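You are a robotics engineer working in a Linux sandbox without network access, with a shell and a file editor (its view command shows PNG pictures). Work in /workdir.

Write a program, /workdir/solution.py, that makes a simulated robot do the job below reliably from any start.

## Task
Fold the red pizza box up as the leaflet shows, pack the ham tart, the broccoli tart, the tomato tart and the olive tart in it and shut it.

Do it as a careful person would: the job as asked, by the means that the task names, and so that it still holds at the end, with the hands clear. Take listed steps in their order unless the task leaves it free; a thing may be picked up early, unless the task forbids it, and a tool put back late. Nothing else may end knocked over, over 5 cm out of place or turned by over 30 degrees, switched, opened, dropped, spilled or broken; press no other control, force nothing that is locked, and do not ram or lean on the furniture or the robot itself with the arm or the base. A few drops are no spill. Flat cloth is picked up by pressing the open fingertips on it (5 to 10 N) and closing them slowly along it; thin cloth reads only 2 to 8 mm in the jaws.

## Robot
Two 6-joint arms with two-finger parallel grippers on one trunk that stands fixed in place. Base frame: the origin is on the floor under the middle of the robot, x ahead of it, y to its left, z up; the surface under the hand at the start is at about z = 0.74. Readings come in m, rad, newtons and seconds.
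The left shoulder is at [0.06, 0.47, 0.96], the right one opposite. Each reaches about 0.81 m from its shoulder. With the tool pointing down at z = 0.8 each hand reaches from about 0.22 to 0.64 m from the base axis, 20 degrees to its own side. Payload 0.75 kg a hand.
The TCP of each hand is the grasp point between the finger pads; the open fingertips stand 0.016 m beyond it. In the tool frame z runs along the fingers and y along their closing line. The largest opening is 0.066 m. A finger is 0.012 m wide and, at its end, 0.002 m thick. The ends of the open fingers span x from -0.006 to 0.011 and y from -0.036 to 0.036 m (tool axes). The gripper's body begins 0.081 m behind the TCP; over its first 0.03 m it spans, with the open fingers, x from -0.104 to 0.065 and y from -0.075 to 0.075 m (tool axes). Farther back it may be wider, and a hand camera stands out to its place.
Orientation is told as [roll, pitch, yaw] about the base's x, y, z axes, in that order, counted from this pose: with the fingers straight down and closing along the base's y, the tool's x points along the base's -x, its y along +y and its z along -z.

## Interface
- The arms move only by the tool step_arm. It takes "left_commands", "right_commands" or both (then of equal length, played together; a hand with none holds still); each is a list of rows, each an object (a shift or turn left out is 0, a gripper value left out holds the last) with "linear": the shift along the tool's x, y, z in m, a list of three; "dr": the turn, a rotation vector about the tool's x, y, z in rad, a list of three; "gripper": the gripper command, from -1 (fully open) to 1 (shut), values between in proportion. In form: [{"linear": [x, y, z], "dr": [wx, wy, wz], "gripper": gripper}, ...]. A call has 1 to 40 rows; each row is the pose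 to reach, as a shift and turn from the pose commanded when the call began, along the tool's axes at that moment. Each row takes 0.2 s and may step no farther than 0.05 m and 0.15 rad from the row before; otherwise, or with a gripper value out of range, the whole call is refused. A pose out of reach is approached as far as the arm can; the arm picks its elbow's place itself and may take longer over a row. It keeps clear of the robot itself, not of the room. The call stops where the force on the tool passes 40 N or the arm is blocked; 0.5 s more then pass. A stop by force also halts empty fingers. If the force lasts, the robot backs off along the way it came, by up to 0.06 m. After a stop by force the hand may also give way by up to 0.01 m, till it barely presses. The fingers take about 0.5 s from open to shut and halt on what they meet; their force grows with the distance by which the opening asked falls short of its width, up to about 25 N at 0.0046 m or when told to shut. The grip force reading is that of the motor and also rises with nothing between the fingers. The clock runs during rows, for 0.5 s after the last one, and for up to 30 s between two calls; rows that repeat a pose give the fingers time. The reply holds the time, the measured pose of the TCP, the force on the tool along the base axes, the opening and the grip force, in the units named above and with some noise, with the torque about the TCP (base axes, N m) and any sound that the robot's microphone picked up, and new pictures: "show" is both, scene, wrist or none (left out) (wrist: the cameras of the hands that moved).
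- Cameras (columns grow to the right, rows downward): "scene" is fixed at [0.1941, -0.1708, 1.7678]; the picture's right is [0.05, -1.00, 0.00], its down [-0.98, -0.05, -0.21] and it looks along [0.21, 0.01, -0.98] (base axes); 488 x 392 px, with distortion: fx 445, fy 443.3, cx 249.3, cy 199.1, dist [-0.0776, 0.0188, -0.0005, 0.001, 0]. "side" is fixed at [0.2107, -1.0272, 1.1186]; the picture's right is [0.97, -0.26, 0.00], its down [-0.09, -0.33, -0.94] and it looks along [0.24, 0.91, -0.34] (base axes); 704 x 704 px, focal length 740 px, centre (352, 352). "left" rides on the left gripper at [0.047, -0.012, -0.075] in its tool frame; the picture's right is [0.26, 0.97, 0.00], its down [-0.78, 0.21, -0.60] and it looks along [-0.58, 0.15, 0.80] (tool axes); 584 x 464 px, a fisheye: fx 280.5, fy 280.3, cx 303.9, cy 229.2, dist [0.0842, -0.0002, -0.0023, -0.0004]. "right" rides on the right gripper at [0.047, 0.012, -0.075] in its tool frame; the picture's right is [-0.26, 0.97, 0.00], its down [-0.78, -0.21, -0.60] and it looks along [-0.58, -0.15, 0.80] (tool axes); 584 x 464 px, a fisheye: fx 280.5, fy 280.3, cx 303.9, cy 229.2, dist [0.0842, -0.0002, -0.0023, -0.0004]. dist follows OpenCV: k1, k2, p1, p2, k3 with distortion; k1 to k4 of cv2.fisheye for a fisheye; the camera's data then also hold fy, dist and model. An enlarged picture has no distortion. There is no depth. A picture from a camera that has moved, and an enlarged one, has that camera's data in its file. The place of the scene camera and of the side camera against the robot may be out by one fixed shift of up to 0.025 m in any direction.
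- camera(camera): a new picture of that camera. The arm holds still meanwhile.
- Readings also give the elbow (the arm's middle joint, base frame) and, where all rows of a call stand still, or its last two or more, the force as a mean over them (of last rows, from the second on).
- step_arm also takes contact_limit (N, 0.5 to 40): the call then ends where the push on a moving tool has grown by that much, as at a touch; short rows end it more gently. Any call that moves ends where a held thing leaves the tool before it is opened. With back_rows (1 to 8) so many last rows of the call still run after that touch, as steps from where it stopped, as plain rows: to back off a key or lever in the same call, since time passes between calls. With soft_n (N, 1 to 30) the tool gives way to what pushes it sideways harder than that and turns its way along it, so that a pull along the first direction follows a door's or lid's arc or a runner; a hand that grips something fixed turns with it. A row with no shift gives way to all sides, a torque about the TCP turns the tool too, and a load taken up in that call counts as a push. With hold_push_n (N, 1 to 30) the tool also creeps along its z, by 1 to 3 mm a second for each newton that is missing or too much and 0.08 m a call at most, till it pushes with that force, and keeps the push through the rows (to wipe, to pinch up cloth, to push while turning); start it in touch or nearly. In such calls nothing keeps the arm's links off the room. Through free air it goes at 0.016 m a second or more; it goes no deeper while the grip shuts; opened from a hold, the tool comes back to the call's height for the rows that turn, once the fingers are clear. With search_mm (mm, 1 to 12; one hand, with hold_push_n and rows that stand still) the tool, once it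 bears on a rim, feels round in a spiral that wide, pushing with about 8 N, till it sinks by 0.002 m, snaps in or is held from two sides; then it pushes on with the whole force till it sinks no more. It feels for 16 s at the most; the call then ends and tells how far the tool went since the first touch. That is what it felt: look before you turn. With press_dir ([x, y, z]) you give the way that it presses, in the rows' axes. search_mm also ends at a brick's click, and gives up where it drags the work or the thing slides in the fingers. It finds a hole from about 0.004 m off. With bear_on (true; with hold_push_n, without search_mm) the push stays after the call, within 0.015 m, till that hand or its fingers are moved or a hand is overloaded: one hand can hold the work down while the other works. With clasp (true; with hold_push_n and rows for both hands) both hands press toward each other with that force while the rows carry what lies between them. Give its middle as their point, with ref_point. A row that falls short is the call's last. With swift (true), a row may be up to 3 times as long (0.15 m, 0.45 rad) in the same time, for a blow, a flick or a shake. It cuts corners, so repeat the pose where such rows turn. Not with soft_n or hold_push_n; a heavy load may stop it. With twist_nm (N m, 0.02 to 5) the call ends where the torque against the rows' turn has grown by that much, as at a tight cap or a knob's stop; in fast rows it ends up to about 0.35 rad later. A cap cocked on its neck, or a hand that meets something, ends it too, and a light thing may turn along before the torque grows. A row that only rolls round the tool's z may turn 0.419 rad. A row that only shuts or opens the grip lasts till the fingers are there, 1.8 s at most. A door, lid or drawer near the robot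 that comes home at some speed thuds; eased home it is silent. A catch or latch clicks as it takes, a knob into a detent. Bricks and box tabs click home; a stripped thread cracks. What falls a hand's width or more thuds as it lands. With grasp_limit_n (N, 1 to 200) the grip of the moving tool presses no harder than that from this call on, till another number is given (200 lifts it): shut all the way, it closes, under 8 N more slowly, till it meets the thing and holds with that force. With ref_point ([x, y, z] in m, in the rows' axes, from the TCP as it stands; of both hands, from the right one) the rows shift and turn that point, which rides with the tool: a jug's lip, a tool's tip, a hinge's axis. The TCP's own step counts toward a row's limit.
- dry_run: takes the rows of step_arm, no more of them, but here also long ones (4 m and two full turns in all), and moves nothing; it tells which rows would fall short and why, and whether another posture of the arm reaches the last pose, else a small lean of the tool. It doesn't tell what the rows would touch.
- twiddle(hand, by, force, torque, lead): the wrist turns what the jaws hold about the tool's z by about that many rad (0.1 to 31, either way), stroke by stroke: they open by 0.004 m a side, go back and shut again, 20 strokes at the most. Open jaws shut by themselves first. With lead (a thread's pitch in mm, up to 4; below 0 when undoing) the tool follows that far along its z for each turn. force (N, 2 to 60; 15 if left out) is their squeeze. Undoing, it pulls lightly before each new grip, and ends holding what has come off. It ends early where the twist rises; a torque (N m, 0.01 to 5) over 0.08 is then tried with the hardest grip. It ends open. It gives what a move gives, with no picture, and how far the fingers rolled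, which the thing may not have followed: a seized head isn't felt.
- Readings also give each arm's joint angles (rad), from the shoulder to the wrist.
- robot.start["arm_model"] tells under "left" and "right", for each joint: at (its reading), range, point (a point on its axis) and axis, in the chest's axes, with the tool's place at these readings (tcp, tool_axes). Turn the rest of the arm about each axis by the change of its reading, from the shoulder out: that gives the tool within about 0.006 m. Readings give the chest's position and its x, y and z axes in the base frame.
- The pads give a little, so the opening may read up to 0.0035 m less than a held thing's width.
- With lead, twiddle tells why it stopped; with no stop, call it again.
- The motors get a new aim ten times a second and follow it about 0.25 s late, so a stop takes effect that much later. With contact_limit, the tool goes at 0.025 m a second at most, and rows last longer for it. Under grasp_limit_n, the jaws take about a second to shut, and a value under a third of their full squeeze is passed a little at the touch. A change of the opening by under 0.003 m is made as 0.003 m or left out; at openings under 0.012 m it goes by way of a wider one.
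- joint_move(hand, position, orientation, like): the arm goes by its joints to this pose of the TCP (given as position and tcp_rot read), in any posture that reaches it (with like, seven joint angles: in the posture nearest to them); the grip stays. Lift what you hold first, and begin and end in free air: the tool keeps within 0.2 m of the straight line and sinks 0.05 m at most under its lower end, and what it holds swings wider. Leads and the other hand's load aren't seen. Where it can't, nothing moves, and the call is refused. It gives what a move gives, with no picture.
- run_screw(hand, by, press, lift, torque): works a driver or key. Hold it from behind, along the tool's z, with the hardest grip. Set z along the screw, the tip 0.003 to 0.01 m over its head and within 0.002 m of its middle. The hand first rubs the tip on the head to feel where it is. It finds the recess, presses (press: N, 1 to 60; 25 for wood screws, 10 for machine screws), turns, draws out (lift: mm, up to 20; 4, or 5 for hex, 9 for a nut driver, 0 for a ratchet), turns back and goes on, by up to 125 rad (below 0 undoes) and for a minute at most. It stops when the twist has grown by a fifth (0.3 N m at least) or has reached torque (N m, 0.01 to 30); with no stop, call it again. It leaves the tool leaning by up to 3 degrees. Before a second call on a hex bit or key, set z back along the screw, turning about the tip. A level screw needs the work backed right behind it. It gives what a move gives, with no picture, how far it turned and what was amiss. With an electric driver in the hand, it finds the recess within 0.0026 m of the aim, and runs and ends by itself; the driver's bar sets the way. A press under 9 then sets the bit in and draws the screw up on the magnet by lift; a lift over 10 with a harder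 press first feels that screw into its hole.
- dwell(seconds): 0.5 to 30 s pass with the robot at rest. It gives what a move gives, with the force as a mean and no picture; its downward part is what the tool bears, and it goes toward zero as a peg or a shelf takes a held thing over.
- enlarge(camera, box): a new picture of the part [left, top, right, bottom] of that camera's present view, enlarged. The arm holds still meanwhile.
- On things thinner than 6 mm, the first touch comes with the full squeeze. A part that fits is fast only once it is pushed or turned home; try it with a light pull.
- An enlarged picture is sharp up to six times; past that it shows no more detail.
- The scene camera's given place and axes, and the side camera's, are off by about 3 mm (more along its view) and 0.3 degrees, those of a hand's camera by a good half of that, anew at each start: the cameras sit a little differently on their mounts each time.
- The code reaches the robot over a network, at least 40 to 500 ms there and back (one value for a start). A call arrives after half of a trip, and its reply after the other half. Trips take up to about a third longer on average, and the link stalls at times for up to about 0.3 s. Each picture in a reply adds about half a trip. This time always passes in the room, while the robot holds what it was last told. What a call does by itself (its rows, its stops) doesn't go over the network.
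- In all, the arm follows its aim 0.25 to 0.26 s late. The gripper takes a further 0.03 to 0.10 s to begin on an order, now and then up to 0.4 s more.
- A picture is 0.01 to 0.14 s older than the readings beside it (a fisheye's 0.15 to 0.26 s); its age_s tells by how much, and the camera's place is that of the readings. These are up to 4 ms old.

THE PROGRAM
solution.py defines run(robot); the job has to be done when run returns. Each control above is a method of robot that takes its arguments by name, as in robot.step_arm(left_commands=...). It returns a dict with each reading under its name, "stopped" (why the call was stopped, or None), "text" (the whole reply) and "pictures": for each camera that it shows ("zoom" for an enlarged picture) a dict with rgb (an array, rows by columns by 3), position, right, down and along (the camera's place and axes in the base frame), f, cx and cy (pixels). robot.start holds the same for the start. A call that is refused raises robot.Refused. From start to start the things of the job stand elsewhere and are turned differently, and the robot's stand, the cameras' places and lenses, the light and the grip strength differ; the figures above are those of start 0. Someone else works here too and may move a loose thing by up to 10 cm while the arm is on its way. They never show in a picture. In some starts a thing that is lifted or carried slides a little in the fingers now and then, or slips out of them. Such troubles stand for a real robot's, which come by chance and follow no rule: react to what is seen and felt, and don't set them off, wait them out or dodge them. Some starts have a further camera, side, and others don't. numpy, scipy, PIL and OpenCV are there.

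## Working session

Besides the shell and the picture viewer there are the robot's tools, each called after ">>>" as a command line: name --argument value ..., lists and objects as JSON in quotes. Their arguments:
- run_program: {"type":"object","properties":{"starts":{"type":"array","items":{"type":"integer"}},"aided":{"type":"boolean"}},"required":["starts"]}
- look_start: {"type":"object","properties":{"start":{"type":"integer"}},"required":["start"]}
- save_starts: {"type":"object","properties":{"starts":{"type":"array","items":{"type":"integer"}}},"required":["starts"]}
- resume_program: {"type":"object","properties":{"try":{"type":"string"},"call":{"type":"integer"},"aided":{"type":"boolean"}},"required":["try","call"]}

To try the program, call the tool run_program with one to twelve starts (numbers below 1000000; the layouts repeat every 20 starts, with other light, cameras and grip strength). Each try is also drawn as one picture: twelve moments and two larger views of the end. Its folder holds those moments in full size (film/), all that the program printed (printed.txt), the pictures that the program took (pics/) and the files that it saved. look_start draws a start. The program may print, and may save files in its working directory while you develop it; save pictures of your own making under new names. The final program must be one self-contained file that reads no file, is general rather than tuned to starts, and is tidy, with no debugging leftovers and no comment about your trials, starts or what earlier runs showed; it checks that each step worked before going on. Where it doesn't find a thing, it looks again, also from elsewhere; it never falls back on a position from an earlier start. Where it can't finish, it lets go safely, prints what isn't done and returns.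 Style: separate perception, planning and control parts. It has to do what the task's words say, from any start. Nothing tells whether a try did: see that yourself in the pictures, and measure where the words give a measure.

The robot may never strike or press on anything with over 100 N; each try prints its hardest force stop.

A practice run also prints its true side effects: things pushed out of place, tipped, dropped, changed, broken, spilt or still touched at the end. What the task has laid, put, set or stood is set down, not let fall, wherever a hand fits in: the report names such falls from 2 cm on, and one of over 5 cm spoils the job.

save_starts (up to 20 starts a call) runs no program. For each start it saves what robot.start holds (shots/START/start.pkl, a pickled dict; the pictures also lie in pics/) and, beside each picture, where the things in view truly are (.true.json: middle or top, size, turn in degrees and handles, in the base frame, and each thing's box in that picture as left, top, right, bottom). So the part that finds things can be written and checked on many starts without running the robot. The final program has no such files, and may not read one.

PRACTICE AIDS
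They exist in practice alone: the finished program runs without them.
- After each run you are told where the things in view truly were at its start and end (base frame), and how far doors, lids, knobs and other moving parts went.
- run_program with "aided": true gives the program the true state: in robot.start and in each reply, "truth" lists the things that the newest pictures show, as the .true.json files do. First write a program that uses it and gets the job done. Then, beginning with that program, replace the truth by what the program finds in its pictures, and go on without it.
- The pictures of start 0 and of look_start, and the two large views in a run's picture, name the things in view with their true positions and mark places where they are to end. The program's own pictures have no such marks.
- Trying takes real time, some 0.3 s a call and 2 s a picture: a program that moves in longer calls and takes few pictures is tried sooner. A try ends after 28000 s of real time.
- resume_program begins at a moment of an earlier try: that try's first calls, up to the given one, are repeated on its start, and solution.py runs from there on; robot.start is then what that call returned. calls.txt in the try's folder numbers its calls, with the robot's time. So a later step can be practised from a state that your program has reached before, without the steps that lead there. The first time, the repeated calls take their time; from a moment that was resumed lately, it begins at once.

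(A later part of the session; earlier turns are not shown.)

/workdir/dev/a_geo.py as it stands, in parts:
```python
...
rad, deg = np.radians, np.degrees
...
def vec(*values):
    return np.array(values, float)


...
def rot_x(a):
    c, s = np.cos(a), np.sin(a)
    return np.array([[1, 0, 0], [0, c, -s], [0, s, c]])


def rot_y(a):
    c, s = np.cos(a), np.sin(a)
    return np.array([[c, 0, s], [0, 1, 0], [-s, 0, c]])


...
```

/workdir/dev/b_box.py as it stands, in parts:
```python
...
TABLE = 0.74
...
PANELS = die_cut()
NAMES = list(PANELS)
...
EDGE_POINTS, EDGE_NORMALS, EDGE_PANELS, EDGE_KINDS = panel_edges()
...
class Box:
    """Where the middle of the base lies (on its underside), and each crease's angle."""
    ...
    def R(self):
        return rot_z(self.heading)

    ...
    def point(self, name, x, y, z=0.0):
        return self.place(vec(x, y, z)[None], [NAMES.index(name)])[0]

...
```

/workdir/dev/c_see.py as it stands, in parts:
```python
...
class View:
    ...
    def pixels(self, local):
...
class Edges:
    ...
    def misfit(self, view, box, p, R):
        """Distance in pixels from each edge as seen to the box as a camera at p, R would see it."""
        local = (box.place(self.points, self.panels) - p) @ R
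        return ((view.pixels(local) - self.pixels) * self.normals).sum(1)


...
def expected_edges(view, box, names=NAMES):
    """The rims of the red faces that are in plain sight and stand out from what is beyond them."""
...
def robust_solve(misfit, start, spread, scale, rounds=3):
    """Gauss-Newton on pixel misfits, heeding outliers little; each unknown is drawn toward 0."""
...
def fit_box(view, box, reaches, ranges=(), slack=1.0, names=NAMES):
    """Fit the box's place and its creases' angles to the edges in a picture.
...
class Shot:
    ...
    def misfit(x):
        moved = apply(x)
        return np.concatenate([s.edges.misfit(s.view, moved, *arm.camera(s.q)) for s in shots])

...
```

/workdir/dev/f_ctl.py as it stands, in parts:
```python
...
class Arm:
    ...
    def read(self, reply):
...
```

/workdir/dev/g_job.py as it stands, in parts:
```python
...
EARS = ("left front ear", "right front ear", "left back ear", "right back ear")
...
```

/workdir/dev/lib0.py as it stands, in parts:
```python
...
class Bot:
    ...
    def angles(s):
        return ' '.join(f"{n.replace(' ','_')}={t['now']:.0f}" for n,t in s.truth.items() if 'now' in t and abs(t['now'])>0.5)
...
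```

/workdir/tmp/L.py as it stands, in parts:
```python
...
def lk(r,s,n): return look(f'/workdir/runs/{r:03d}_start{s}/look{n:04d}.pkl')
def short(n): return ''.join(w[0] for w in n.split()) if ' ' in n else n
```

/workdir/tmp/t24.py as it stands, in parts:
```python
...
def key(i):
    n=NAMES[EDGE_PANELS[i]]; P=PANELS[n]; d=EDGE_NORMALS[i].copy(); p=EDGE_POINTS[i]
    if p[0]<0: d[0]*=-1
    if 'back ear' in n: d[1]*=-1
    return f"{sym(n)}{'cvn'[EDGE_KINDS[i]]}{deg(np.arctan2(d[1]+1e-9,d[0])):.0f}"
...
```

```bash
cd /workdir && cat dev/e_plan.py
```

```text
# ---------------------------------------------------------------------------
# Planning
# ---------------------------------------------------------------------------

TIP, TIP_X, TIP_HALF, TIP_THICK = 16 * MM, 2 * MM, 5.5 * MM, 1.6 * MM
FINGER_LEAN = rad(7)
PRESS, PUSH = 20.0, 14.0
HOVER = TABLE + 85 * MM
HAND_OUTLINE = np.array([(-104, 0, -81), (65, 0, -70), (0, 75, -81), (0, -75, -81)]) * MM
FREE_X, FREE_Y = (0.20, 0.62), 0.34


def hand_axes(yaw, lean_x=0.0, lean_y=0.0):
    """Fingers down, turned by yaw; then the fingertips swung toward the base's x and y."""
    return rot_y(-lean_x) @ rot_x(lean_y) @ rot_z(yaw) @ TOOL_DOWN


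def finger_points(width):
    """Points along the edges and faces of both fingers, in the tool's axes."""
    tip = np.array([(-5.5, 0, 0), (0, 0, 0), (5.5, 0, 0), (5.5, 2, 0), (0, 2, 0), (-5.5, 2, 0)]) * MM
    root = np.array([(-20, 8.6, -70), (0, 8.6, -70), (20, 8.6, -70), (30, 30, -70), (0, 36, -70), (-30, 30, -70)]) * MM
    t = np.linspace(0, 1, 20)[:, None, None]
    finger = (tip + (root - tip) * t).reshape(-1, 3) + vec(TIP_X, width / 2, TIP)
    return np.concatenate([finger, finger * (1, -1, 1)])


def clearance(box, names, way):
    """How near the fingers pass to these panels as they come straight down to a pose."""
    points = way.p + finger_points(way.width) @ way.R.T
    points = (points + np.arange(0, 60, 3)[:, None, None] * MM * Z).reshape(-1, 3)
    nearest = np.inf
    for name, p, R in zip(NAMES, *box.frames()):
        if name in names:
            flat = (points - p) @ R
            beside, off = np.maximum(-PANELS[name].depth(flat), 0), np.maximum(np.abs(flat[:, 2]) - CARD / 2, 0)
            nearest = min(nearest, np.hypot(beside, off).min())
    return nearest


def calibration_ways(side, box):
    """Hand poses that show the flat blank from varied postures."""
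    middle = box.at(0, -80 * MM)[1]
    front = box.at(0, 200 * MM)[1]
    if side == "right":
        table = [(0.40, middle + 0.16, 0.17, 0, 0, 0), (0.46, middle + 0.10, 0.12, -80, 8, 25),
                 (0.46, middle - 0.02, 0.13, -100, -25, 0), (0.44, middle - 0.13, 0.12, -60, 0, -28),
                 (0.34, middle - 0.10, 0.19, 10, -15, 0), (0.33, middle - 0.02, 0.12, 70, -25, -10),
                 (0.35, middle + 0.09, 0.12, 90, 0, 28), (0.42, middle + 0.12, 0.13, 30, -20, -15)]
    else:
        near = max(front + 0.08, 0.0)
        table = [(0.33, near + 0.04, 0.24, -30, 0, -25), (0.40, near + 0.02, 0.16, -90, 10, -30),
                 (0.30, near - 0.02, 0.14, -130, 0, -20), (0.28, near - 0.05, 0.15, -60, 20, -35),
                 (0.38, near + 0.02, 0.20, 0, -15, -35), (0.30, near + 0.03, 0.26, -100, 0, -10)]
    return [Way(vec(x, y, TABLE + z), hand_axes(*rad(angles))) for x, y, z, *angles in table]


@dataclass
class Stance:
    """One fingertip stands on the card and holds it down while the other finger works.

    The hand is posed about that anchor: the working finger lies toward out,
    roll leans the hand away from it, and pitch leans it across that line.
    """

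    anchor: np.ndarray
    out: np.ndarray
    sign: int = 1
    pitch: float = 0.0

    def axes(self, roll=0.0, yaw=0.0):
        out = rot_z(yaw) @ self.out
        along, closing = out * np.sin(roll) - Z * np.cos(roll), out * np.cos(roll) + Z * np.sin(roll)
        return tool_axes(along, closing * self.sign) @ rot_y(self.pitch * self.sign)

    def foot(self, R, width):
        """From the TCP to the anchor finger's place on the card."""
        corners = [R @ vec(TIP_X + x, -self.sign * (width / 2 + y), TIP)
                   for x in (-TIP_HALF, TIP_HALF) for y in (0, TIP_THICK)]
        return vec(*(R @ vec(TIP_X, -self.sign * (width / 2 + TIP_THICK), TIP))[:2], min(c[2] for c in corners))

    def way(self, width, roll=0.0, yaw=0.0, height=0.0, squeeze=0.0, press=0.0, pull=0.0):
        R = self.axes(roll, yaw)
        foot = self.foot(R, width)
        force = -Z * press - rot_z(yaw) @ self.out * pull
        return Way(self.anchor + Z * height - foot, R, max(width - squeeze, 0.0), force, np.cross(foot, force))

    def as_felt(self, arm):
        """The same stance about the place where the anchor finger now is."""
        p, R = arm.pose()
        return replace(self, anchor=p + self.foot(R, arm.width))


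@dataclass
class Flap:
    """A panel to bend up off the table, in the plane across its crease."""

    name: str
    creases: tuple
    spots: tuple
    deepest: float
    top_roll: float = rad(35)
    lead: float = rad(60)
    away: float = 0.0

    def angle(self, box):
        return sum(box.angles[name] for name in self.creases)

    def bent(self, box, angle):
        """The box with the flap at this angle; of two creases, the outer one gives."""
        return box.bent(**{self.name: box.angles[self.name] + angle - self.angle(box)})

    def stance(self, box, inset, spot, sign, pitch):
        panel = PANELS[self.creases[0]]
        flat = panel.hinge - panel.out * (inset + TIP_THICK) + np.abs(np.cross(Z, panel.out)) * spot
        return Stance(box.at(flat[0], flat[1], CARD), box.R @ panel.out, sign, pitch)

    def section(self, box):
        """Points on the flap's two faces: (outward, up) from the floor at its crease."""
        first = PANELS[self.creases[0]]
        names = [name for name in carried_by(self.creases[0]) if PANELS[name].out @ first.out > 0.5]
        flat = [(PANELS[name].hinge + first.out * s + Z * z, NAMES.index(name)) for name in names
                for s in np.linspace(0, PANELS[name].length, 50) for z in (-CARD / 2, CARD / 2)]
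        points = box.place(*map(np.array, zip(*flat))) - box.at(*first.hinge[:2], CARD)
        return points @ np.stack([box.R @ first.out, Z], axis=1)

    def opening(self, box, inset, roll):
        """The opening at which the working finger touches the flap."""
        points = self.section(box) + (inset, 0)
        across, up = points @ vec(np.cos(roll), np.sin(roll)), points @ vec(-np.sin(roll), np.cos(roll))
        return (across - np.maximum(up, 0) * np.tan(FINGER_LEAN))[up > -1.5 * MM].max()

    def widest_inset(self, box, gap):
        """How far inside the crease the anchor can stand with the flap between the open fingers."""
        return max(OPEN - gap - self.opening(box, 0.0, 0.0), 4.5 * MM)

    def highest_peak(self, inset):
        """Past a moderate angle the fingertip pushes near the crease, and needs a deep inset for leverage."""
        return rad(125) if inset < 0.65 * self.deepest else np.inf


FLAPS = {flap.name: flap for flap in (
    Flap("left side", ("left side",), (0, -0.03, 0.03, -0.06, 0.06), 45 * MM),
    Flap("right side", ("right side",), (0, -0.03, 0.03, -0.06, 0.06), 45 * MM),
    Flap("inner wall", ("wall top", "inner wall"), (0, -0.018, 0.018), 46 * MM),
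    Flap("front wall", ("front wall",), (0,), 20 * MM, rad(45), rad(45), rad(12)),
    Flap("left wing", ("left wing",), (0, -0.033, 0.033), 42 * MM),
    Flap("right wing", ("right wing",), (0, -0.033, 0.033), 42 * MM),
    Flap("flap", ("flap",), (0, -0.025, 0.025, -0.05, 0.05), 42 * MM))}


def strain(arm, ways):
    """How ill a path suits the arm: 0 with room for the hand and in all joints, over 100 if out of reach."""
    margin = arm.margin(ways)
    if margin < 0:
        return 100 - margin
    x, y, _ = np.concatenate([way.p + HAND_OUTLINE @ way.R.T for way in ways]).T
    crowding = max(0.0, 3 * (FREE_X[0] - x.min()), x.max() - FREE_X[1], y.max() - FREE_Y)
    return 30 * max(0.0, 0.15 - margin) + 30 * crowding + 0.05 * abs(arm.joints(ways[0])[5] - arm.q[5])


def best_stance(arm, flap, box):
    """The most upright stance from which the arm can roll that far with room in its joints."""
    def cost(choice):
        stances = [flap.stance(box, inset, *choice) for inset in (5 * MM, flap.deepest)]
        ways = [s.way(50 * MM, r) for s in stances for r in np.linspace(0, flap.top_roll, 4)]
        return strain(arm, ways + [stances[0].way(OPEN, height=0.08)]) + 3 * abs(choice[2]) + 4 * abs(choice[0])

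    choices = [(spot, sign, rad(pitch)) for spot in flap.spots for sign in (1, -1)
               for pitch in (0, 8, -8, 15, -15, 22, -22)]
    best = min(choices, key=cost)
    return best, cost(best)


def overfold_path(flap, box, stance, inset, peak):
    """Poses that squeeze and roll a raised flap from one angle to another; and those that let it back."""
    bend, back, start = [], [], flap.angle(box)
    for angle in np.linspace(start, peak, 2 + int((peak - start) / rad(5))):
        roll = np.clip(angle - flap.lead, 0, flap.top_roll)
        width = min(flap.opening(flap.bent(box, angle), inset, roll), OPEN)
        load = np.clip((angle - start) / rad(40), 0, 1)
        over = np.clip((angle - rad(105)) / rad(35), 0, 1)
        way = stance.way(width, roll, squeeze=3 * MM * load, press=PRESS - 6 * over, pull=5 * load)
        push = -Z * PUSH * over
        tip = way.R @ vec(TIP_X, stance.sign * width / 2, TIP)
        bend.append(replace(way, force=way.force + push, torque=way.torque + np.cross(tip, push)))
        back.append(stance.way(min(width + 3 * MM, OPEN), roll, press=8))
    return bend, back[::-1][1::2]


EAR_ROLL, EAR_RADIUS = rad(5), 44 * MM


def ear_sweep(box, name, sign, peak, room=10 * MM):
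    """Plan a pinch that sweeps an ear of an upright side round toward the anchor finger.

    The anchor stands on the floor where the ear is to get to: at the peak angle,
    or as far round as the opening allows. The working fingertip circles the crease.
    Returns the stance, the angle to be reached and the hand's (opening, yaw) on the way.
    """
    panel, angle = PANELS[name], box.angles[name]
    turning = np.cross(panel.out, -X * np.sign(panel.hinge[0]))[2]
    crease = box.at(PANELS[panel.parent].hinge[0], panel.hinge[1], CARD)

    def ray(a):
        return box.R @ rot_z(turning * a) @ panel.out

    for reached in np.arange(min(peak, angle + rad(100)), angle, -rad(4)):
        bearing = reached + rad(2)
        anchor, out = crease + ray(bearing) * EAR_RADIUS, ray(bearing - np.pi / 2)
        pitch = np.interp(reached, rad((100, 140)), rad((10, -12)))
        stance, steps = Stance(anchor - out * TIP_THICK, out, sign, turning * pitch), []
        for gap in rad(np.arange(4, 150, 3)):
            longest = EAR_RADIUS * np.cos(gap) + np.sqrt(OPEN ** 2 - (EAR_RADIUS * np.sin(gap)) ** 2)
            span = crease + ray(bearing - gap) * min(EAR_RADIUS, longest) - anchor
            width, yaw = np.linalg.norm(span), np.arctan2(np.cross(out, span)[2], out @ span)
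            steps.insert(0, (width, yaw))
            if bearing - gap < angle and clearance(box, (name,), stance.way(width, EAR_ROLL, yaw)) > room:
                return stance, reached, steps
    raise Failure(f"there is no room for the fingers at the {name}")


def straighten_path(box, sign, bend):
    """Close on the leaning front wall, so that the inner finger's face opens the inner wall to this bend."""
    out, hook = box.R @ Y, FLAPS["inner wall"]

    def way(t, spare):
        bent = hook.bent(box, hook.angle(box) + (bend - hook.angle(box)) * t)
        bent = bent.bent(**{"front wall": box.angles["front wall"] + rad(20) * t})
        foot = bent.point("front wall", 0, PANELS["front wall"].hinge[1] + 22 * MM, CARD / 2)
        edge = bent.point("inner wall", 0, PANELS["inner wall"].corners[:, 1].max(), CARD / 2) - foot
        fold = bent.point("wall top", *PANELS["inner wall"].hinge[:2], -CARD / 2) - foot
        R = Stance(foot, out, sign).axes(np.arctan2(-edge @ out, edge[2]) - FINGER_LEAN)
        width = fold @ R[:, 1] * sign + fold @ R[:, 2] * np.tan(FINGER_LEAN) + MM
        return Way(foot - R @ vec(TIP_X, -sign * width / 2, TIP), R, min(width + spare, OPEN), -Z * 2 * t)

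    around = way(0, OPEN)
    return ([around.shifted(-around.R[:, 2] * 85 * MM), around, way(0, 0.0)],
            [way(t, -4 * MM) for t in np.linspace(0.1, 1, 10)],
            [way(t, 6 * MM) for t in (0.8, 0.6)] + [way(0.5, OPEN), way(0.5, OPEN).shifted(-way(0.5, OPEN).R[:, 2] * 85 * MM)])


def lock_path(box, sign, lap=18 * MM, aside=62 * MM):
    """One finger tips the inner wall over, which draws the front wall upright; then both close on the two.

    It starts with the finger's back on the wall's edge, and goes a little farther in
    than the walls need, so that friction helps.
    """
    crease, out = box.at(aside, PANELS["front wall"].hinge[1]), box.R @ Y
    end = PANELS["inner wall"].corners[:, 1].max()

    def way(tip, roll=0.0, width=OPEN, press=0.0, squeeze=0.0):
        R = Stance(crease, out, sign).axes(rad(roll))
        return Way(tip - R @ vec(TIP_X, -sign * width / 2, TIP), R, max(width - squeeze, 0.0), -Z * press)

    def spot(front, top, inner):
        bent = box.bent(**{"front wall": rad(front), "wall top": rad(top), "inner wall": rad(inner)})
        return bent.point("inner wall", aside, end - lap, -CARD / 2)

    edge = box.point("inner wall", aside, end, -CARD / 2) + lap * (out * np.cos(rad(30)) - Z * np.sin(rad(30)))
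    over = [way(edge + Z * 14 * MM, 35), way(edge + Z * 2 * MM, 35), way(spot(66, 10, 72), 32, press=3),
            way(spot(80, 14, 80), 22, press=5), way(spot(90, 16, 88), 10, press=6), way(spot(90, 16, 104), 0, press=8)]
    wall = crease + out * CARD / 2
    tips = [spot(90, 18, 116), spot(90, 22, 130), wall - out * 14 * MM + Z * 20 * MM]
    down = [way(tip, 0, (wall - tip) @ out, 8, 3 * MM) for tip in tips]
    return over + down + [way(wall - out * 10 * MM + Z * 13 * MM, 0, 10 * MM, 8, OPEN)]


def fold_press(box, shoulder, height=0.0, press=0.0, tilt=rad(48)):
    """The narrow flank of the shut fingers across the fold of the doubled front wall."""
    spot = box.at(-45 * MM, 85 * MM, 59.5 * MM + height)
    ahead = unit((spot - shoulder) * (1, 1, 0))
    R = tool_axes(ahead * np.sin(tilt) - Z * np.cos(tilt), np.cross(Z, ahead))
    foot, force = R @ vec(TIP_X + TIP_HALF + 4 * MM, 0, TIP - 12 * MM), -Z * press
    return Way(spot - foot, R, 0.0, force, np.cross(foot, force))


def wall_grip(box, name, sign, width, height=0.0):
    """The fingers astride the middle of an upright wall."""
    panel = PANELS[name]
    middle = box.point(name, *(panel.hinge + panel.out * 25 * MM))
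    return Way(middle + Z * (TIP + height), tool_axes(-Z, box.R @ panel.out * sign), width)


def extent(box):
    """The least and the greatest x and y of the box."""
    corners = np.concatenate(box.outlines())[:, :2]
    return corners.min(0), corners.max(0)


def slide_path(box, x, y, heading, limit):
    """Places of the box on its way to a new one, held back where it would pass the limit in x or y."""
    places = []
    for t in np.linspace(0, 1, 13)[1:]:
        moved = replace(box, p=box.p + (vec(x, y, box.p[2]) - box.p) * t, heading=box.heading + wrap(heading - box.heading) * t)
        places.append(replace(moved, p=moved.p - vec(*np.maximum(extent(moved)[1] - limit, 0), 0)))
    return places


RIM, FRONT_FACE = 56.1 * MM, 93.1 * MM
LID_LEVER, TUCK_WIDTH, TUCK_REACH = 54 * MM, 30 * MM, 14 * MM


def lid_at(box, *angles):
    """The box with its back wall, lid and perhaps flap at these angles in degrees."""
    return box.bent(**dict(zip(("back wall", "lid", "flap"), rad(angles))))


def side_hold(box, width, back_off=0.0, press=0.0, tilt=rad(50)):
    """The fingers, slanting in from the front with the camera below, astride the side nearer to the robot."""
    R = tool_axes(-box.R @ Y * np.sin(tilt) - Z * np.cos(tilt), box.R @ X)
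    spot = box.point("right side", PANELS["right side"].hinge[0] - 44 * MM, 33 * MM)
    foot, force = R @ vec(TIP_X, 0, TIP), -Z * press
    return Way(spot - foot - R[:, 2] * back_off, R, width, force, np.cross(foot, force))


def flap_grip(box, sign, width, back_off=0.0):
    """The fingers astride the lid's flap, along its faces."""
    panel = PANELS["flap"]
    R = box.frames()[1][NAMES.index("flap")]
    out = R @ panel.out
    return Way(box.point("flap", *panel.hinge) + out * (18 * MM + TIP + back_off), tool_axes(-out, R[:, 2] * sign), width)


def lid_fork(box, sign, tilt, lever, width=0.0, off=0.0, press=0.0):
    """The upper fingertip on the lid, this far from its crease; the other finger is behind and below."""
    R = Stance(box.p, box.R @ Y, sign).axes(tilt)
    normal = box.frames()[1][NAMES.index("lid")][:, 2]
    foot = R @ vec(TIP_X, sign * (width / 2 + MM), TIP)
    spot = box.point("lid", 0, PANELS["lid"].hinge[1] - lever, -CARD / 2 - off)
    return Way(spot - foot, R, width, normal * press, np.cross(foot, normal * press))


def lid_straddle(box, sign, press, push=0.0):
    """One fingertip presses on the lid near its crease, the other backs up the back wall."""
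    crease = PANELS["lid"].hinge[1]
    rear = box.point("back wall", 0, crease + 11 * MM, -CARD / 2)
    span = box.point("lid", 0, crease - LID_LEVER, -CARD / 2) - rear
    tilt = min(np.arctan2(span[2], span @ box.R @ Y), rad(60))
    way = lid_fork(box, sign, tilt, LID_LEVER, min(np.linalg.norm(span) - MM, OPEN), press=press)
    force = box.R @ Y * push
    return replace(way, force=way.force + force, torque=way.torque + np.cross(rear - way.p, force))


def rim_press(box, sign, height=0.0, press=0.0):
    """The shut fingers, slanting in from the front, on the top of the front wall."""
    R = Stance(box.p, -box.R @ Y, sign).axes(rad(52))
    foot, force = R @ vec(TIP_X, -sign * 4 * MM, TIP - 4 * MM), -Z * press
    return Way(box.at(0, FRONT_FACE - 10 * MM, RIM + height) - foot, R, 0.0, force, np.cross(foot, force))


def flap_tuck(box, sign, off=0.0, push=0.0):
    """The upper fingertip on the flap. The lower one meets the front wall when the flap is just inside it."""
    R = Stance(box.p, -box.R @ Y, sign).axes(np.arccos(TUCK_REACH / (TUCK_WIDTH + 2 * MM)))
    spot = box.point("flap", 0, PANELS["flap"].hinge[1] - 31 * MM, -CARD / 2 - off)
    foot, force = R @ vec(TIP_X, sign * (TUCK_WIDTH / 2 + 2 * MM), TIP), -box.R @ Y * push
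    return Way(spot - foot, R, TUCK_WIDTH, force, np.cross(foot, force))


TART_PLACES = np.array([(0, -48), (44, -4), (-44, -4), (0, 40)]) * MM


def survey_way(x, y, yaw, lean=0.0):
    return Way(vec(x, y, TABLE + 0.23), hand_axes(rad(yaw), 0.0, rad(lean)))


SURVEYS = [("left", survey_way(0.45, 0.12, -90)), ("left", survey_way(0.47, 0.25, -90)),
           ("left", survey_way(0.43, 0.04, -90, -15)), ("left", survey_way(0.30, 0.12, 0)),
           ("right", survey_way(0.42, -0.13, 90))]
RELAY_SURVEY = survey_way(0.33, 0.03, -90)
RELAY_SPOTS = [vec(x, y, TABLE) for x in np.arange(0.26, 0.45, 0.02) for y in np.arange(-0.08, 0.11, 0.02)]


def tart_grip(top, yaw, pitch=0.0, width=OPEN):
    """The finger pads beside the rim of a tart whose top is at this point."""
    R = hand_axes(yaw) @ rot_y(pitch)
    return Way(top - R[:, 0] * TIP_X, R, width)


def best_tart_grip(arm, top, others, box, pitches=rad((0, 8, -8, 16, -16, 24, -24, -32, -40))):
    """The yaw and pitch at which the open fingers keep clear of other tarts and of the box; and their cost."""
    near = np.linalg.norm(top - box.p) < 0.25

    def cost(choice):
        way = tart_grip(top, *choice)
        effort = strain(arm, [way, way.shifted(Z * 75 * MM)]) + 4 * abs(choice[1])
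        if effort > 100:
            return effort
        points = way.p + finger_points(OPEN) @ way.R.T
        low = points[points[:, 2] < TABLE + 40 * MM, :2]
        gaps = [np.linalg.norm(low - other[:2], axis=1).min() - TART_RADIUS for other in others]
        gaps.append(clearance(box, NAMES[1:], way) if near else np.inf)
        return effort + 600 * max(0.0, 10 * MM - min(gaps))

    best = min(((yaw, pitch) for yaw in rad(np.arange(-180, 180, 15)) for pitch in pitches), key=cost)
    return best, cost(best)
```

```bash
cd /workdir && cat dev/f_ctl.py; sed -n '/^@dataclass/,/^class Kinematics/p' dev/a_geo.py; cat tmp/dry2.py
```

```text
# ---------------------------------------------------------------------------
# Control
# ---------------------------------------------------------------------------


class Arm:
    """Turns true tool poses into commands, allowing for soft, sticky, offset joints."""

    STIFFNESS = vec(165, 245, 420, 50, 115, 15)
    FRICTION = vec(0.7, 4.5, 5.0, 2.5, 2.5, 2.5) * 0.001
    LOAD_FRICTION = vec(0, 28, 0, 0, 0, 0) * 0.001
    WEIGHT = 15.0
    SAG = vec(0, 49, 25, 70, 25, 0) * 0.001

    def __init__(self, side, reply):
        self.side = side
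        self.kin = Kinematics(side)
        self.offset, self.shift, self.seat = np.zeros(6), np.zeros(3), np.zeros(6)
        self.bias, self.lean = np.zeros(6), np.zeros(6)
        self.read(reply)
        view = View(reply["pictures"][side])
        self.mount = (self.read_R.T @ (view.p - self.read_p), self.read_R.T @ view.R)
        self.goal = Way(*self.pose(), self.width)
        self.restart()

    def read(self, reply):
        side = self.side
        self.read_p = np.array(reply[side + "_position"])
        self.read_R = Rotation.from_euler("xyz", reply[side + "_tcp_rot"]).as_matrix() @ TOOL_DOWN
        self.width = reply[side + "_width"]
        self.grip_force = reply[side + "_grip_force"]
        self.force = np.array(reply[side + "_contact_force"])
        q = self.kin.inverse(self.read_p, self.read_R)
        self.q = np.delete(reply[side + "_joint angles"], 2) if q is None else q

    def restart(self):
        """Take the measured pose as the commanded one, as the robot does after a stop."""
        self.command = (self.read_p, self.read_R)
        self.goal = Way(*self.pose(), self.goal.width)
        self.lean[:] = 0
        self.adrift = True

    def pose(self, q=None):
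        """Where the tool truly is at these (or the present) joint readings."""
        p, R = self.kin.forward((self.q if q is None else q) + self.offset)
        return p + self.shift, R

    def camera(self, q=None):
        p, R = self.pose(q)
        return p + R @ (self.mount[0] + self.seat[:3]), R @ rot(self.seat[3:]) @ self.mount[1]

    def view(self, picture):
        view = View(picture)
        view.mask_hand(self.read_p, self.read_R, self.width)
        view.p, view.R = self.camera()
        view.pivot = self.pose()[0]
        return view

    def joints(self, way):
        q = self.kin.inverse(way.p - self.shift, way.R)
        return None if q is None else q - self.offset

    def within_reach(self, way):
        return way.shifted(-self.kin.overreach(way.p - self.shift, way.R))

    def margin(self, ways):
        """The least room (rad) left in any joint along a path; below 0 if the arm can't follow it."""
        postures = [self.joints(way) for way in ways]
        room = min(map(self.kin.margin, postures))
        return -0.1 if room > 0 and np.ptp([q[5] for q in postures]) > np.pi else room

    def aim(self, way):
        """The pose to command so that the tool comes to rest at the way point."""
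        q, before = self.joints(way), self.joints(self.goal)
        if q is None:
            raise Failure(f"the {self.side} hand can't reach that far")
        if before is not None:
            self.lean = np.clip(self.lean + (q - before) / 0.002, -1, 1)
            self.bias *= np.exp(-np.abs(q - before).max() / 0.3)
        self.goal = way
        p, R, axes, points = self.kin.chain(q)
        lever = np.cross(axes, p - 0.1 * R[:, 2] - points)[:, 2]
        borne = max(0.0, 1 + way.force[2] / self.WEIGHT)
        friction = self.lean * (self.FRICTION + self.LOAD_FRICTION * np.abs(lever) * borne)
        load = (np.cross(axes, p - points) @ way.force + axes @ way.torque) / self.STIFFNESS
        return self.kin.forward(q + self.bias + friction + self.SAG * lever + load)

    def learn_error(self):
        """Fold what is left of the position error into the next commands."""
        error = self.joints(self.goal) - self.q
        off = np.abs(error) > 0.0008
        self.bias = np.clip(self.bias + error * off, -0.03, 0.03)
        self.lean = np.where(off, np.sign(error), self.lean)

    def error(self):
        return np.linalg.norm(self.pose()[0] - self.goal.p)


class Rig:
    """The robot: plays paths on its arms and takes pictures."""

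    ROW_SHIFT, ROW_TURN, ROWS = 0.048, 0.145, 40

    def __init__(self, robot):
        self.robot = robot
        self.reply = robot.start
        self.clicks = 0
        self.arms = {side: Arm(side, robot.start) for side in ("left", "right")}
        self.left, self.right = self.arms["left"], self.arms["right"]

    def note(self, reply):
        if "left_position" in reply:
            self.reply = reply
            self.clicks += sum(line.count("click") for line in reply["text"].splitlines() if line.startswith("heard"))
            for arm in self.arms.values():
                arm.read(reply)
        return reply

    def anchor(self, arm):
        """Make the commanded pose known exactly; only in free air."""
        p, R = arm.aim(Way(*arm.pose(), arm.goal.width))
        angles = Rotation.from_matrix(R @ TOOL_DOWN).as_euler("xyz")
        self.note(self.robot.joint_move(hand=arm.side, position=p.tolist(), orientation=angles.tolist()))
        arm.command, arm.adrift = (p, R), False

    def play(self, paths, speed=0.03, turn=0.1, hold=1, **options):
        """Move arms through their way points (speed in m, turn in rad a row); True unless stopped."""
        rows = {arm: self._rows(arm, ways, speed, turn) for arm, ways in paths.items()}
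        count = max(len(r) for r in rows.values()) + hold
        for r in rows.values():
            r += [r[-1]] * (count - len(r))
        for first in range(0, count, self.ROWS):
            calls = {}
            for arm, r in rows.items():
                part, (p0, R0) = r[first:first + self.ROWS], arm.command
                calls[arm.side + "_commands"] = [
                    {"linear": (R0.T @ (w.p - p0)).tolist(), "dr": rotvec(R0.T @ w.R).tolist(),
                     "gripper": float(np.clip(1 - 2 * w.width / OPEN, -1, 1))} for w in part]
                arm.command = (part[-1].p, part[-1].R)
            reply = self.note(self.robot.step_arm(**calls, **options))
            for arm in rows:
                arm.adrift |= f"{arm.side} hand out of reach" in reply["text"]
                if reply["stopped"]:
                    arm.restart()
            if reply["stopped"]:
                return False
        return True

    def _rows(self, arm, ways, speed, turn):
        def steps(a, b, shift, angle):
            need = max(np.linalg.norm(b.p - a.p) / shift, np.linalg.norm(rotvec(a.R.T @ b.R)) / angle)
            count = max(1, int(np.ceil(need - 1e-6)))
            return [a.toward(b, (i + 1) / count) for i in range(count)]

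        rows, last = [], Way(*arm.command, arm.goal.width)
        for way in ways:
            for step in steps(arm.goal, way, speed, turn):
                row = Way(*arm.aim(step), step.width)
                rows += steps(last, row, self.ROW_SHIFT, self.ROW_TURN)
                last = row
        return rows

    def move(self, arm, ways, **options):
        return self.play({arm: ways}, **options)

    def travel(self, arm, way, height, **options):
        """Go to a pose by way of a safe height, turning the wrist as its joints allow."""
        if arm.adrift:
            self.anchor(arm)
        start = replace(arm.goal, force=np.zeros(3), torque=np.zeros(3))
        ends = [arm.within_reach(w.shifted(Z * max(0.0, height - w.p[2]))) for w in (start, way)]
        q0, q1 = (arm.joints(w) for w in ends)
        count = 1 + int(np.abs(q1 - q0).max() / 0.12)
        ways = [arm.within_reach(replace(ends[0].toward(ends[1], t), R=arm.pose(q0 + (q1 - q0) * t)[1]))
                for t in np.linspace(0, 1, count + 1)]
        return self.move(arm, ways + [way], speed=0.04, turn=0.14, **options)

    def approach(self, arm, ways, speed=0.014):
        """Close in by stages, making sure at each that nothing holds the hand back; then trim it."""
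        for way in ways:
            ahead = unit(way.p - arm.goal.p + 1e-9)
            if not self.move(arm, [way], speed=speed) or (way.p - arm.pose()[0]) @ ahead > 10 * MM:
                raise Blocked(f"something is in the way of the {arm.side} hand")
        self.settle(arm)

    def dwell(self, seconds):
        self.note(self.robot.dwell(seconds=seconds))

    def picture(self, arm):
        """What the resting hand's camera sees."""
        return arm.view(self.note(self.robot.camera(camera=arm.side))["pictures"][arm.side])

    def settle(self, arm, tolerance=0.8 * MM, tries=3):
        """Trim a free hand onto its goal."""
        for _ in range(tries):
            if arm.error() < tolerance:
                break
            arm.learn_error()
            self.move(arm, [arm.goal], hold=2)


@dataclass
class Way:
    """A true tool pose, with the opening asked and the force and torque to exert there."""

    p: np.ndarray
    R: np.ndarray
    width: float = OPEN
    force: np.ndarray = field(default_factory=lambda: np.zeros(3))
    torque: np.ndarray = field(default_factory=lambda: np.zeros(3))

    def toward(self, other, t):
        def mix(a, b):
            return a + (b - a) * t

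        R = self.R @ rot(rotvec(self.R.T @ other.R) * t)
        return Way(mix(self.p, other.p), R, mix(self.width, other.width),
                   mix(self.force, other.force), mix(self.torque, other.torque))

    def shifted(self, by, **changes):
        return replace(self, p=self.p + by, **changes)


class Kinematics:
# smoke test: a robot that goes exactly where it is told
import sys,os,runpy,pickle,numpy as np
from scipy.spatial.transform import Rotation as Ro
os.makedirs('/workdir/tmp/dry',exist_ok=True); os.chdir('/workdir/tmp/dry')
import types; sys.modules['sol']=types.ModuleType('sol'); G={'__name__':'sol'}; exec(open('/workdir/solution.py').read(),G); st=pickle.load(open(f'/workdir/shots/{sys.argv[1] if len(sys.argv)>1 else 0}/start.pkl','rb'))
D=G['TOOL_DOWN']
class R:
    Refused=RuntimeError
    def __init__(s): s.start=s.r=dict(st,stopped=None,text='')
    def get(s,h): return np.array(s.r[h+'_position']),Ro.from_euler('xyz',s.r[h+'_tcp_rot']).as_matrix()@D
    def set(s,h,p,M): s.r=dict(s.r,**{h+'_position':list(p),h+'_tcp_rot':list(Ro.from_matrix(M@D).as_euler('xyz'))})
    def step_arm(s,**a):
        for h in ('left','right'):
            if h+'_commands' in a:
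                c=a[h+'_commands'][-1]; p,M=s.get(h); s.set(h,p+M@c['linear'],M@Ro.from_rotvec(c['dr']).as_matrix()); s.r[h+'_width']=(1-c['gripper'])*.033; s.r['time']+=.2*len(a[h+'_commands'])+.5
        return s.r
    def joint_move(s,hand,position,orientation): s.r=dict(s.r,**{hand+'_position':position,hand+'_tcp_rot':orientation}); return s.r
    def __getattr__(s,k): return lambda **a: s.r
r=R()
if 'STATE' in G:
    j=G['begin'](r)
    for a in (j.left,j.right): r.set(a.side,a.read_p,a.read_R)
    r.start=r.r

rad=np.radians; D_=G['Dev']
def see(s,view,ranges):
    goal={'left side':90,'right side':90,'inner wall':92,'front wall':52,'left wing':90,'right wing':90,'flap':54,'back wall':36,'lid':8}
    if len(ranges)==3 and 'wall top' in ranges: goal={'front wall':52,'wall top':5,'inner wall':39} if s.box.angles['front wall']<1.2 else dict.fromkeys(ranges,90)
    if s.box.angles['lid']>1: goal={}
    for n in ranges:
        if 'ear' in n and len(ranges)==2: s.box=s.box.bent(**{n:min(s.box.angles[n]+rad(42),rad(81))})
        elif n in goal: s.box=s.box.bent(**{n:rad(goal[n]) if 'wall top' in ranges else min(s.box.angles[n]+rad(36),rad(goal[n]))})
D_.see=see; D_.calibrate_arm=lambda *a:None; D_.pack_tart=lambda *a:None; D_.where=lambda s:''
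if os.path.exists('log.txt'): os.remove('log.txt')
import glob,json,inspect
T={}
for f in glob.glob(f'/workdir/shots/{sys.argv[1] if len(sys.argv)>1 else 0}/pics/*.true.json'):
    for t in json.load(open(f))['things']: T[t['name']]=t
M={}; aim=G['Arm'].aim
def aim2(s,way):
    m=s.margin([way])
    if m<.05:
        f=sys._getframe(); k=''
        while f:
            if isinstance(f.f_locals.get('self'),G['Job']) and f.f_code.co_name not in('look','survey','stand'): k=f.f_code.co_name; break
            f=f.f_back
        if len(sys.argv)>2: print(k,f.f_lineno,getattr(f.f_locals.get("flap"),"name",""),s.joints(way).round(2).tolist(),way.p.round(3).tolist())
        k=s.side[0]+':'+k; M[k]=min(M.get(k,9),round(float(m),2))
    return aim(s,way)
G['Arm'].aim=aim2
sp=G['slide_path']; gaps=[]
def sp2(*a):
    P=sp(*a); g=9
    for b in P:
        pts=b.place(G['EDGE_POINTS'],G['EDGE_PANELS'])[:,:2]
        for n,t in T.items():
            if n.endswith('tart'): g=min(g,np.linalg.norm(pts-t['centre'][:2],axis=1).min()-.027)
    gaps.append((int(P[-1].p[1]*1000),int(g*1000))); return P
G['slide_path']=sp2
G['run'](r); print(sys.argv[1:],M,gaps[0],gaps[3:6])
```

```bash
cd /workdir && cat > tmp/t25.py <<'EOF'
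exec(open('/workdir/tmp/L.py').read())
import itertools
def err(v,box,rg,name):
    e=expected_edges(v,box); cre=[n for n in NAMES[1:] if n in rg or abs(box.angles[n])>.01]
    sp=vec(.03,.03,.0015,.2,rad(.4),rad(.4),*(np.ptp(rg[n])/3 if n in rg else rad(1.5) for n in cre))
    def st(x):
        lean=rot_x(x[4])@rot_y(x[5]); return Box(box.p+x[:3],box.heading+x[3],{**box.angles,**{n:box.angles[n]+c for n,c in zip(cre,x[6:])}}),v.pivot+lean@(v.p-v.pivot),lean@v.R
    P=PANELS[name]
    def out(x):
        b=st(x)[0]; o=box.R@P.out
        return vec(deg(b.angles[name]),b.point(name,*P.hinge)@o*1000,b.point(name,*(P.hinge+P.out*P.length))@o*1000,deg(b.heading))
    I=np.eye(len(sp)); r=e.misfit(v,*st(I[0]*0)); J=np.stack([(e.misfit(v,*st(1e-6*q))-r)/1e-6 for q in I],1); O=np.stack([(out(1e-6*q)-out(0*q))/1e-6 for q in I],1)
    G=O@np.linalg.inv(J.T@J*.25+np.diag(sp**-2.))
    d=np.linalg.norm(e.pixels[:,None]-e.pixels,axis=2); C=.16*np.exp(-(d/120)**2)*(e.panels[:,None]==e.panels)*np.exp(4*(e.normals@e.normals.T-1))
    return np.sqrt(np.diag(G@(J.T@C@J/16+np.diag(sp**-2.)*.3)@G.T))
for s,n,name in ((16,58,'right side'),(13,127,'left side'),(13,315,'inner wall'),(13,397,'front wall'),(13,441,'inner wall'),(13,508,'left wing'),(13,543,'right wing'),(13,585,'flap')):
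    v,pr,rg,fit,T=lk(62,s,n); rg={k:x for k,x in rg.items() if k!='wall top' and k not in EARS}
    o=fit.R@PANELS[name].out; al=np.cross(Z,o); al*=-np.sign(al@v.R[:,2]); res=[]
    for a,i,h in itertools.product((0,.05,.1),(-.08,0,.08,.16),(-.07,0)):
        w=copy(v); d=al*a-o*i+Z*h; w.p=v.p+d; w.pivot=v.pivot+d; res.append(((a,i,h),err(w,fit,rg,name)))
    f=lambda r:f"{r[0]}{r[1]}"
    print(name,al.round(),'now',f([r for r in res if r[0]==(0,0,0)][0])[9:],'|',*[f(min([r for r in res if r[0][1]==i],key=lambda r:r[1]@(.4,1,1,1))) for i in (-.08,0,.08,.16)])
EOF
python3 tmp/t25.py | tr -d ',' | sed 's/0\.\([0-9][0-9]*\)/.\1/g'
```

```text
right side [-0. -1.  0.] now [.9 .6 .5 .1] | (.1 -.08 -.07)[.4 .3 .2 .1] (.1 0 -.07)[.7 .4 .3 0. ] (.1 .08 -.07)[1.2 .4 .5 0. ] (.1 .16 -.07)[1.1 .4 .5 0. ]
left side [ 0. -1. -0.] now [1.1 .8 .6 .1] | (.1 -.08 -.07)[.5 .5 .4 .1] (.1 0 -.07)[.9 .4 .4 .1] (.05 .08 -.07)[1.  .4 .5 .1] (.1 .16 -.07)[.8 .3 .4 0. ]
inner wall [-1. -0.  0.] now [1.3 .3 .4 .1] | (0 -.08 -.07)[1.  .4 .3 .1] (.05 0 -.07)[1.2 .2 .2 .1] (.1 .08 -.07)[1.8 .2 .6 0. ] (.1 .16 -.07)[1.5 .3 .5 0. ]
front wall [-1. -0.  0.] now [.7 .4 .3 .1] | (.05 -.08 -.07)[.3 .3 .3 .1] (0 0 -.07)[.5 .2 .2 .1] (.1 .08 -.07)[1.3 .3 .6 .1] (.1 .16 -.07)[1.  .2 .5 .1]
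inner wall [-1. -0.  0.] now [1.4 .5 .3 .1] | (.05 -.08 -.07)[.9 .3 .3 .1] (.05 0 -.07)[1.  .3 .1 .1] (.05 .08 -.07)[1.1 .6 .6 0. ] (.1 .16 0)[1.6 1.2 1.1 .1]
left wing [ 0.  1. -0.] now [1.  .6 .5 .1] | (.1 -.08 -.07)[.5 .3 .3 .1] (.1 0 -.07)[.7 .3 .3 .1] (.1 .08 -.07)[1.7 .4 .7 .1] (0 .16 -.07)[2.  .6 1.  .1]
right wing [ 0.  1. -0.] now [1.3 .7 .6 .1] | (.1 -.08 0)[1.  .6 .5 .2] (.1 0 -.07)[1.  .4 .3 .1] (.1 .08 -.07)[1.3 .4 .6 .1] (0 .16 -.07)[1.6 .4 .7 .1]
flap [-1. -0.  0.] now [1.1 .6 .5 .1] | (.1 -.08 0)[.8 .6 .5 .1] (.05 0 -.07)[.9 .4 .4 .1] (.05 .08 -.07)[1.4 .4 .6 .1] (0 .16 -.07)[1.9 .4 .8 .1]
```

```bash
cd /workdir && cat > tmp/t26.py <<'EOF'
exec(open('/workdir/tmp/L.py').read())
for a in sys.argv[1:]:
    r,s,n=map(int,a.split(','))
    v,pr,rg,fit,T=lk(r,s,n); fit=replace(fit,p=vec(*fit.p[:2],TABLE)); e=fit_box(v,fit,(4,3,3),rg).edges
    name=list(rg)[0]
    for free in (1e-6,1):
        def mis(x):
            lean=rot_x(x[4])@rot_y(x[5])
            return e.misfit(v,Box(fit.p+x[:3],fit.heading+x[3],{**fit.angles,name:fit.angles[name]+x[6]}),v.pivot+lean@(v.p-v.pivot),lean@v.R)
        x,d=robust_solve(mis,np.zeros(7),vec(.03,.03,.02,.2,.05,.05,free),1.5); r=mis(x)
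        print(a,name,T[name],x[:3]*1000,deg(x[3:]),r.std().round(2))
        if free<1:
            idx=np.array([np.argmin(np.linalg.norm(EDGE_POINTS[:,:2]-p[:2],axis=1)+(EDGE_PANELS!=k)) for p,k in zip(e.points,e.panels)])
            K=np.array([f"{short(NAMES[EDGE_PANELS[i]])}{'cvn'[EDGE_KINDS[i]]}{deg(np.arctan2(EDGE_NORMALS[i][1]+1e-9,EDGE_NORMALS[i][0])):.0f}" for i in idx])
            print('  ',' '.join(f'{k}:{r[K==k].mean():+.1f}({(K==k).sum()})' for k in sorted(set(K)) if (K==k).sum()>3))
EOF
python3 tmp/t26.py 62,16,58 62,13,57 62,13,127 62,13,543
```

```text
62,16,58 right side 29.1 [-0.   0.4  0.5] [ 0.   0.   0.2 -0. ] 0.84
   basec-90:-0.6(7) iwc176:+1.7(12) iwc90:+0.2(17) lbec-26:+0.3(5) lbec-90:+0.7(9) lbec0:+0.2(9) lbec180:+0.3(14) lsc0:-0.0(42) rfec154:+0.9(5) rfec180:-0.4(9) rfec90:-0.2(9) rsc180:-0.6(40) rsv0:-1.4(43)
62,16,58 right side 29.1 [ 2.6 -0.8  0.8] [-0.  -0.2 -0.2 -5.5] 0.34
62,13,57 right side 28.1 [2.4 3.5 4.6] [-0.1  0.3 -0.9 -0. ] 0.49
   flapc-167:-0.4(10) flapc-90:-0.2(24) lbec0:+0.1(9) lbec180:+0.2(8) lsc0:+0.2(27) rbec-90:+0.2(5) rbec180:-0.6(8) rsc180:-0.4(36) rsv0:-0.6(35) rwc-111:+0.6(11) rwc145:+0.3(4) rwc153:-0.4(6) rwc180:+0.3(22)
62,13,57 right side 28.1 [1.8 1.4 1.5] [-0.2  0.3 -0.3 -5.2] 0.35
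62,13,127 left side 28.8 [ 4.5  0.3 -1.7] [ 0.1 -0.2 -1.3  0. ] 0.32
   basec-90:-0.1(6) iwc4:+0.1(12) iwc90:+0.3(8) lfec0:-0.1(9) lfec26:-0.2(5) lfec90:-0.1(9) lsc0:+0.3(43) lsv180:+0.3(42) rsc180:+0.0(30) rsv0:+0.1(30)
62,13,127 left side 28.8 [ 4.9  0.  -1.5] [ 0.1 -0.2 -1.4  1.6] 0.31
62,13,543 right wing 28.1 [0.7 0.9 1.5] [-0.2  0.2  0.2 -0. ] 0.79
   flapc-167:+0.2(10) flapc-90:-0.1(7) lwc0:-0.1(22) lwc27:+0.0(6) lwc35:+0.5(4) lwv180:-0.4(15) rwc-111:+0.3(9) rwc145:+0.2(4) rwc153:-0.7(6) rwc180:-1.1(22) rwv0:-1.4(39)
62,13,543 right wing 28.1 [ 7.6 -0.5  3.2] [-0.6  0.1 -1.  -9.4] 0.34
```

```bash
cd /workdir && sed "s/^def sym(n).*/def sym(n): return short(n)/; s/    if p\[0\]<0: d\[0\]\*=-1/    pass/" tmp/t24.py > tmp/t27.py && python3 tmp/t27.py '062_start*/look*' | tail -2 | tr ' ' '\n' | grep -E '^(all|0\.|[HZ]?(rs|ls|rw|lw)|iwc|fwc|lidc|flapc|c[xy]|f:|k1)' | sed 's/~.*//' | tr '\n' ' '
```

```text
all 0.458 0.376 flapc-13:+0.26 flapc-167:+0.25 flapc-90:-0.19 fwc0:+0.42 fwc180:+0.02 fwc90:+0.76 iwc176:-0.44 iwc4:-0.03 iwc90:+0.42 lidc-90:+0.06 lidc0:+0.66 lidc180:+0.76 lsc0:-0.31 lsn-90:-0.29 lsn90:-0.68 lsv180:-0.47 lwc-69:-0.16 lwc0:+0.09 lwc27:+0.12 lwc35:-0.32 lwc58:-0.34 lwc81:-0.10 lwv180:+0.06 rsc180:+0.40 rsc90:+0.27 rsn-90:+0.63 rsv0:+0.06 rwc-111:-0.05 rwc122:-0.32 rwc145:-0.28 rwc153:+0.40 rwc180:+0.25 rwc99:+0.24 rwv0:+0.97 Hls:+0.68 Hlw:-0.04 Hrs:+0.23 Hrw:-0.98 Zls:-0.05 Zlw:-0.18 Zrs:-0.13 Zrw:+0.66 cx:-1.93 cy:+2.41 f:+1.77 k1:-0.35 
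```

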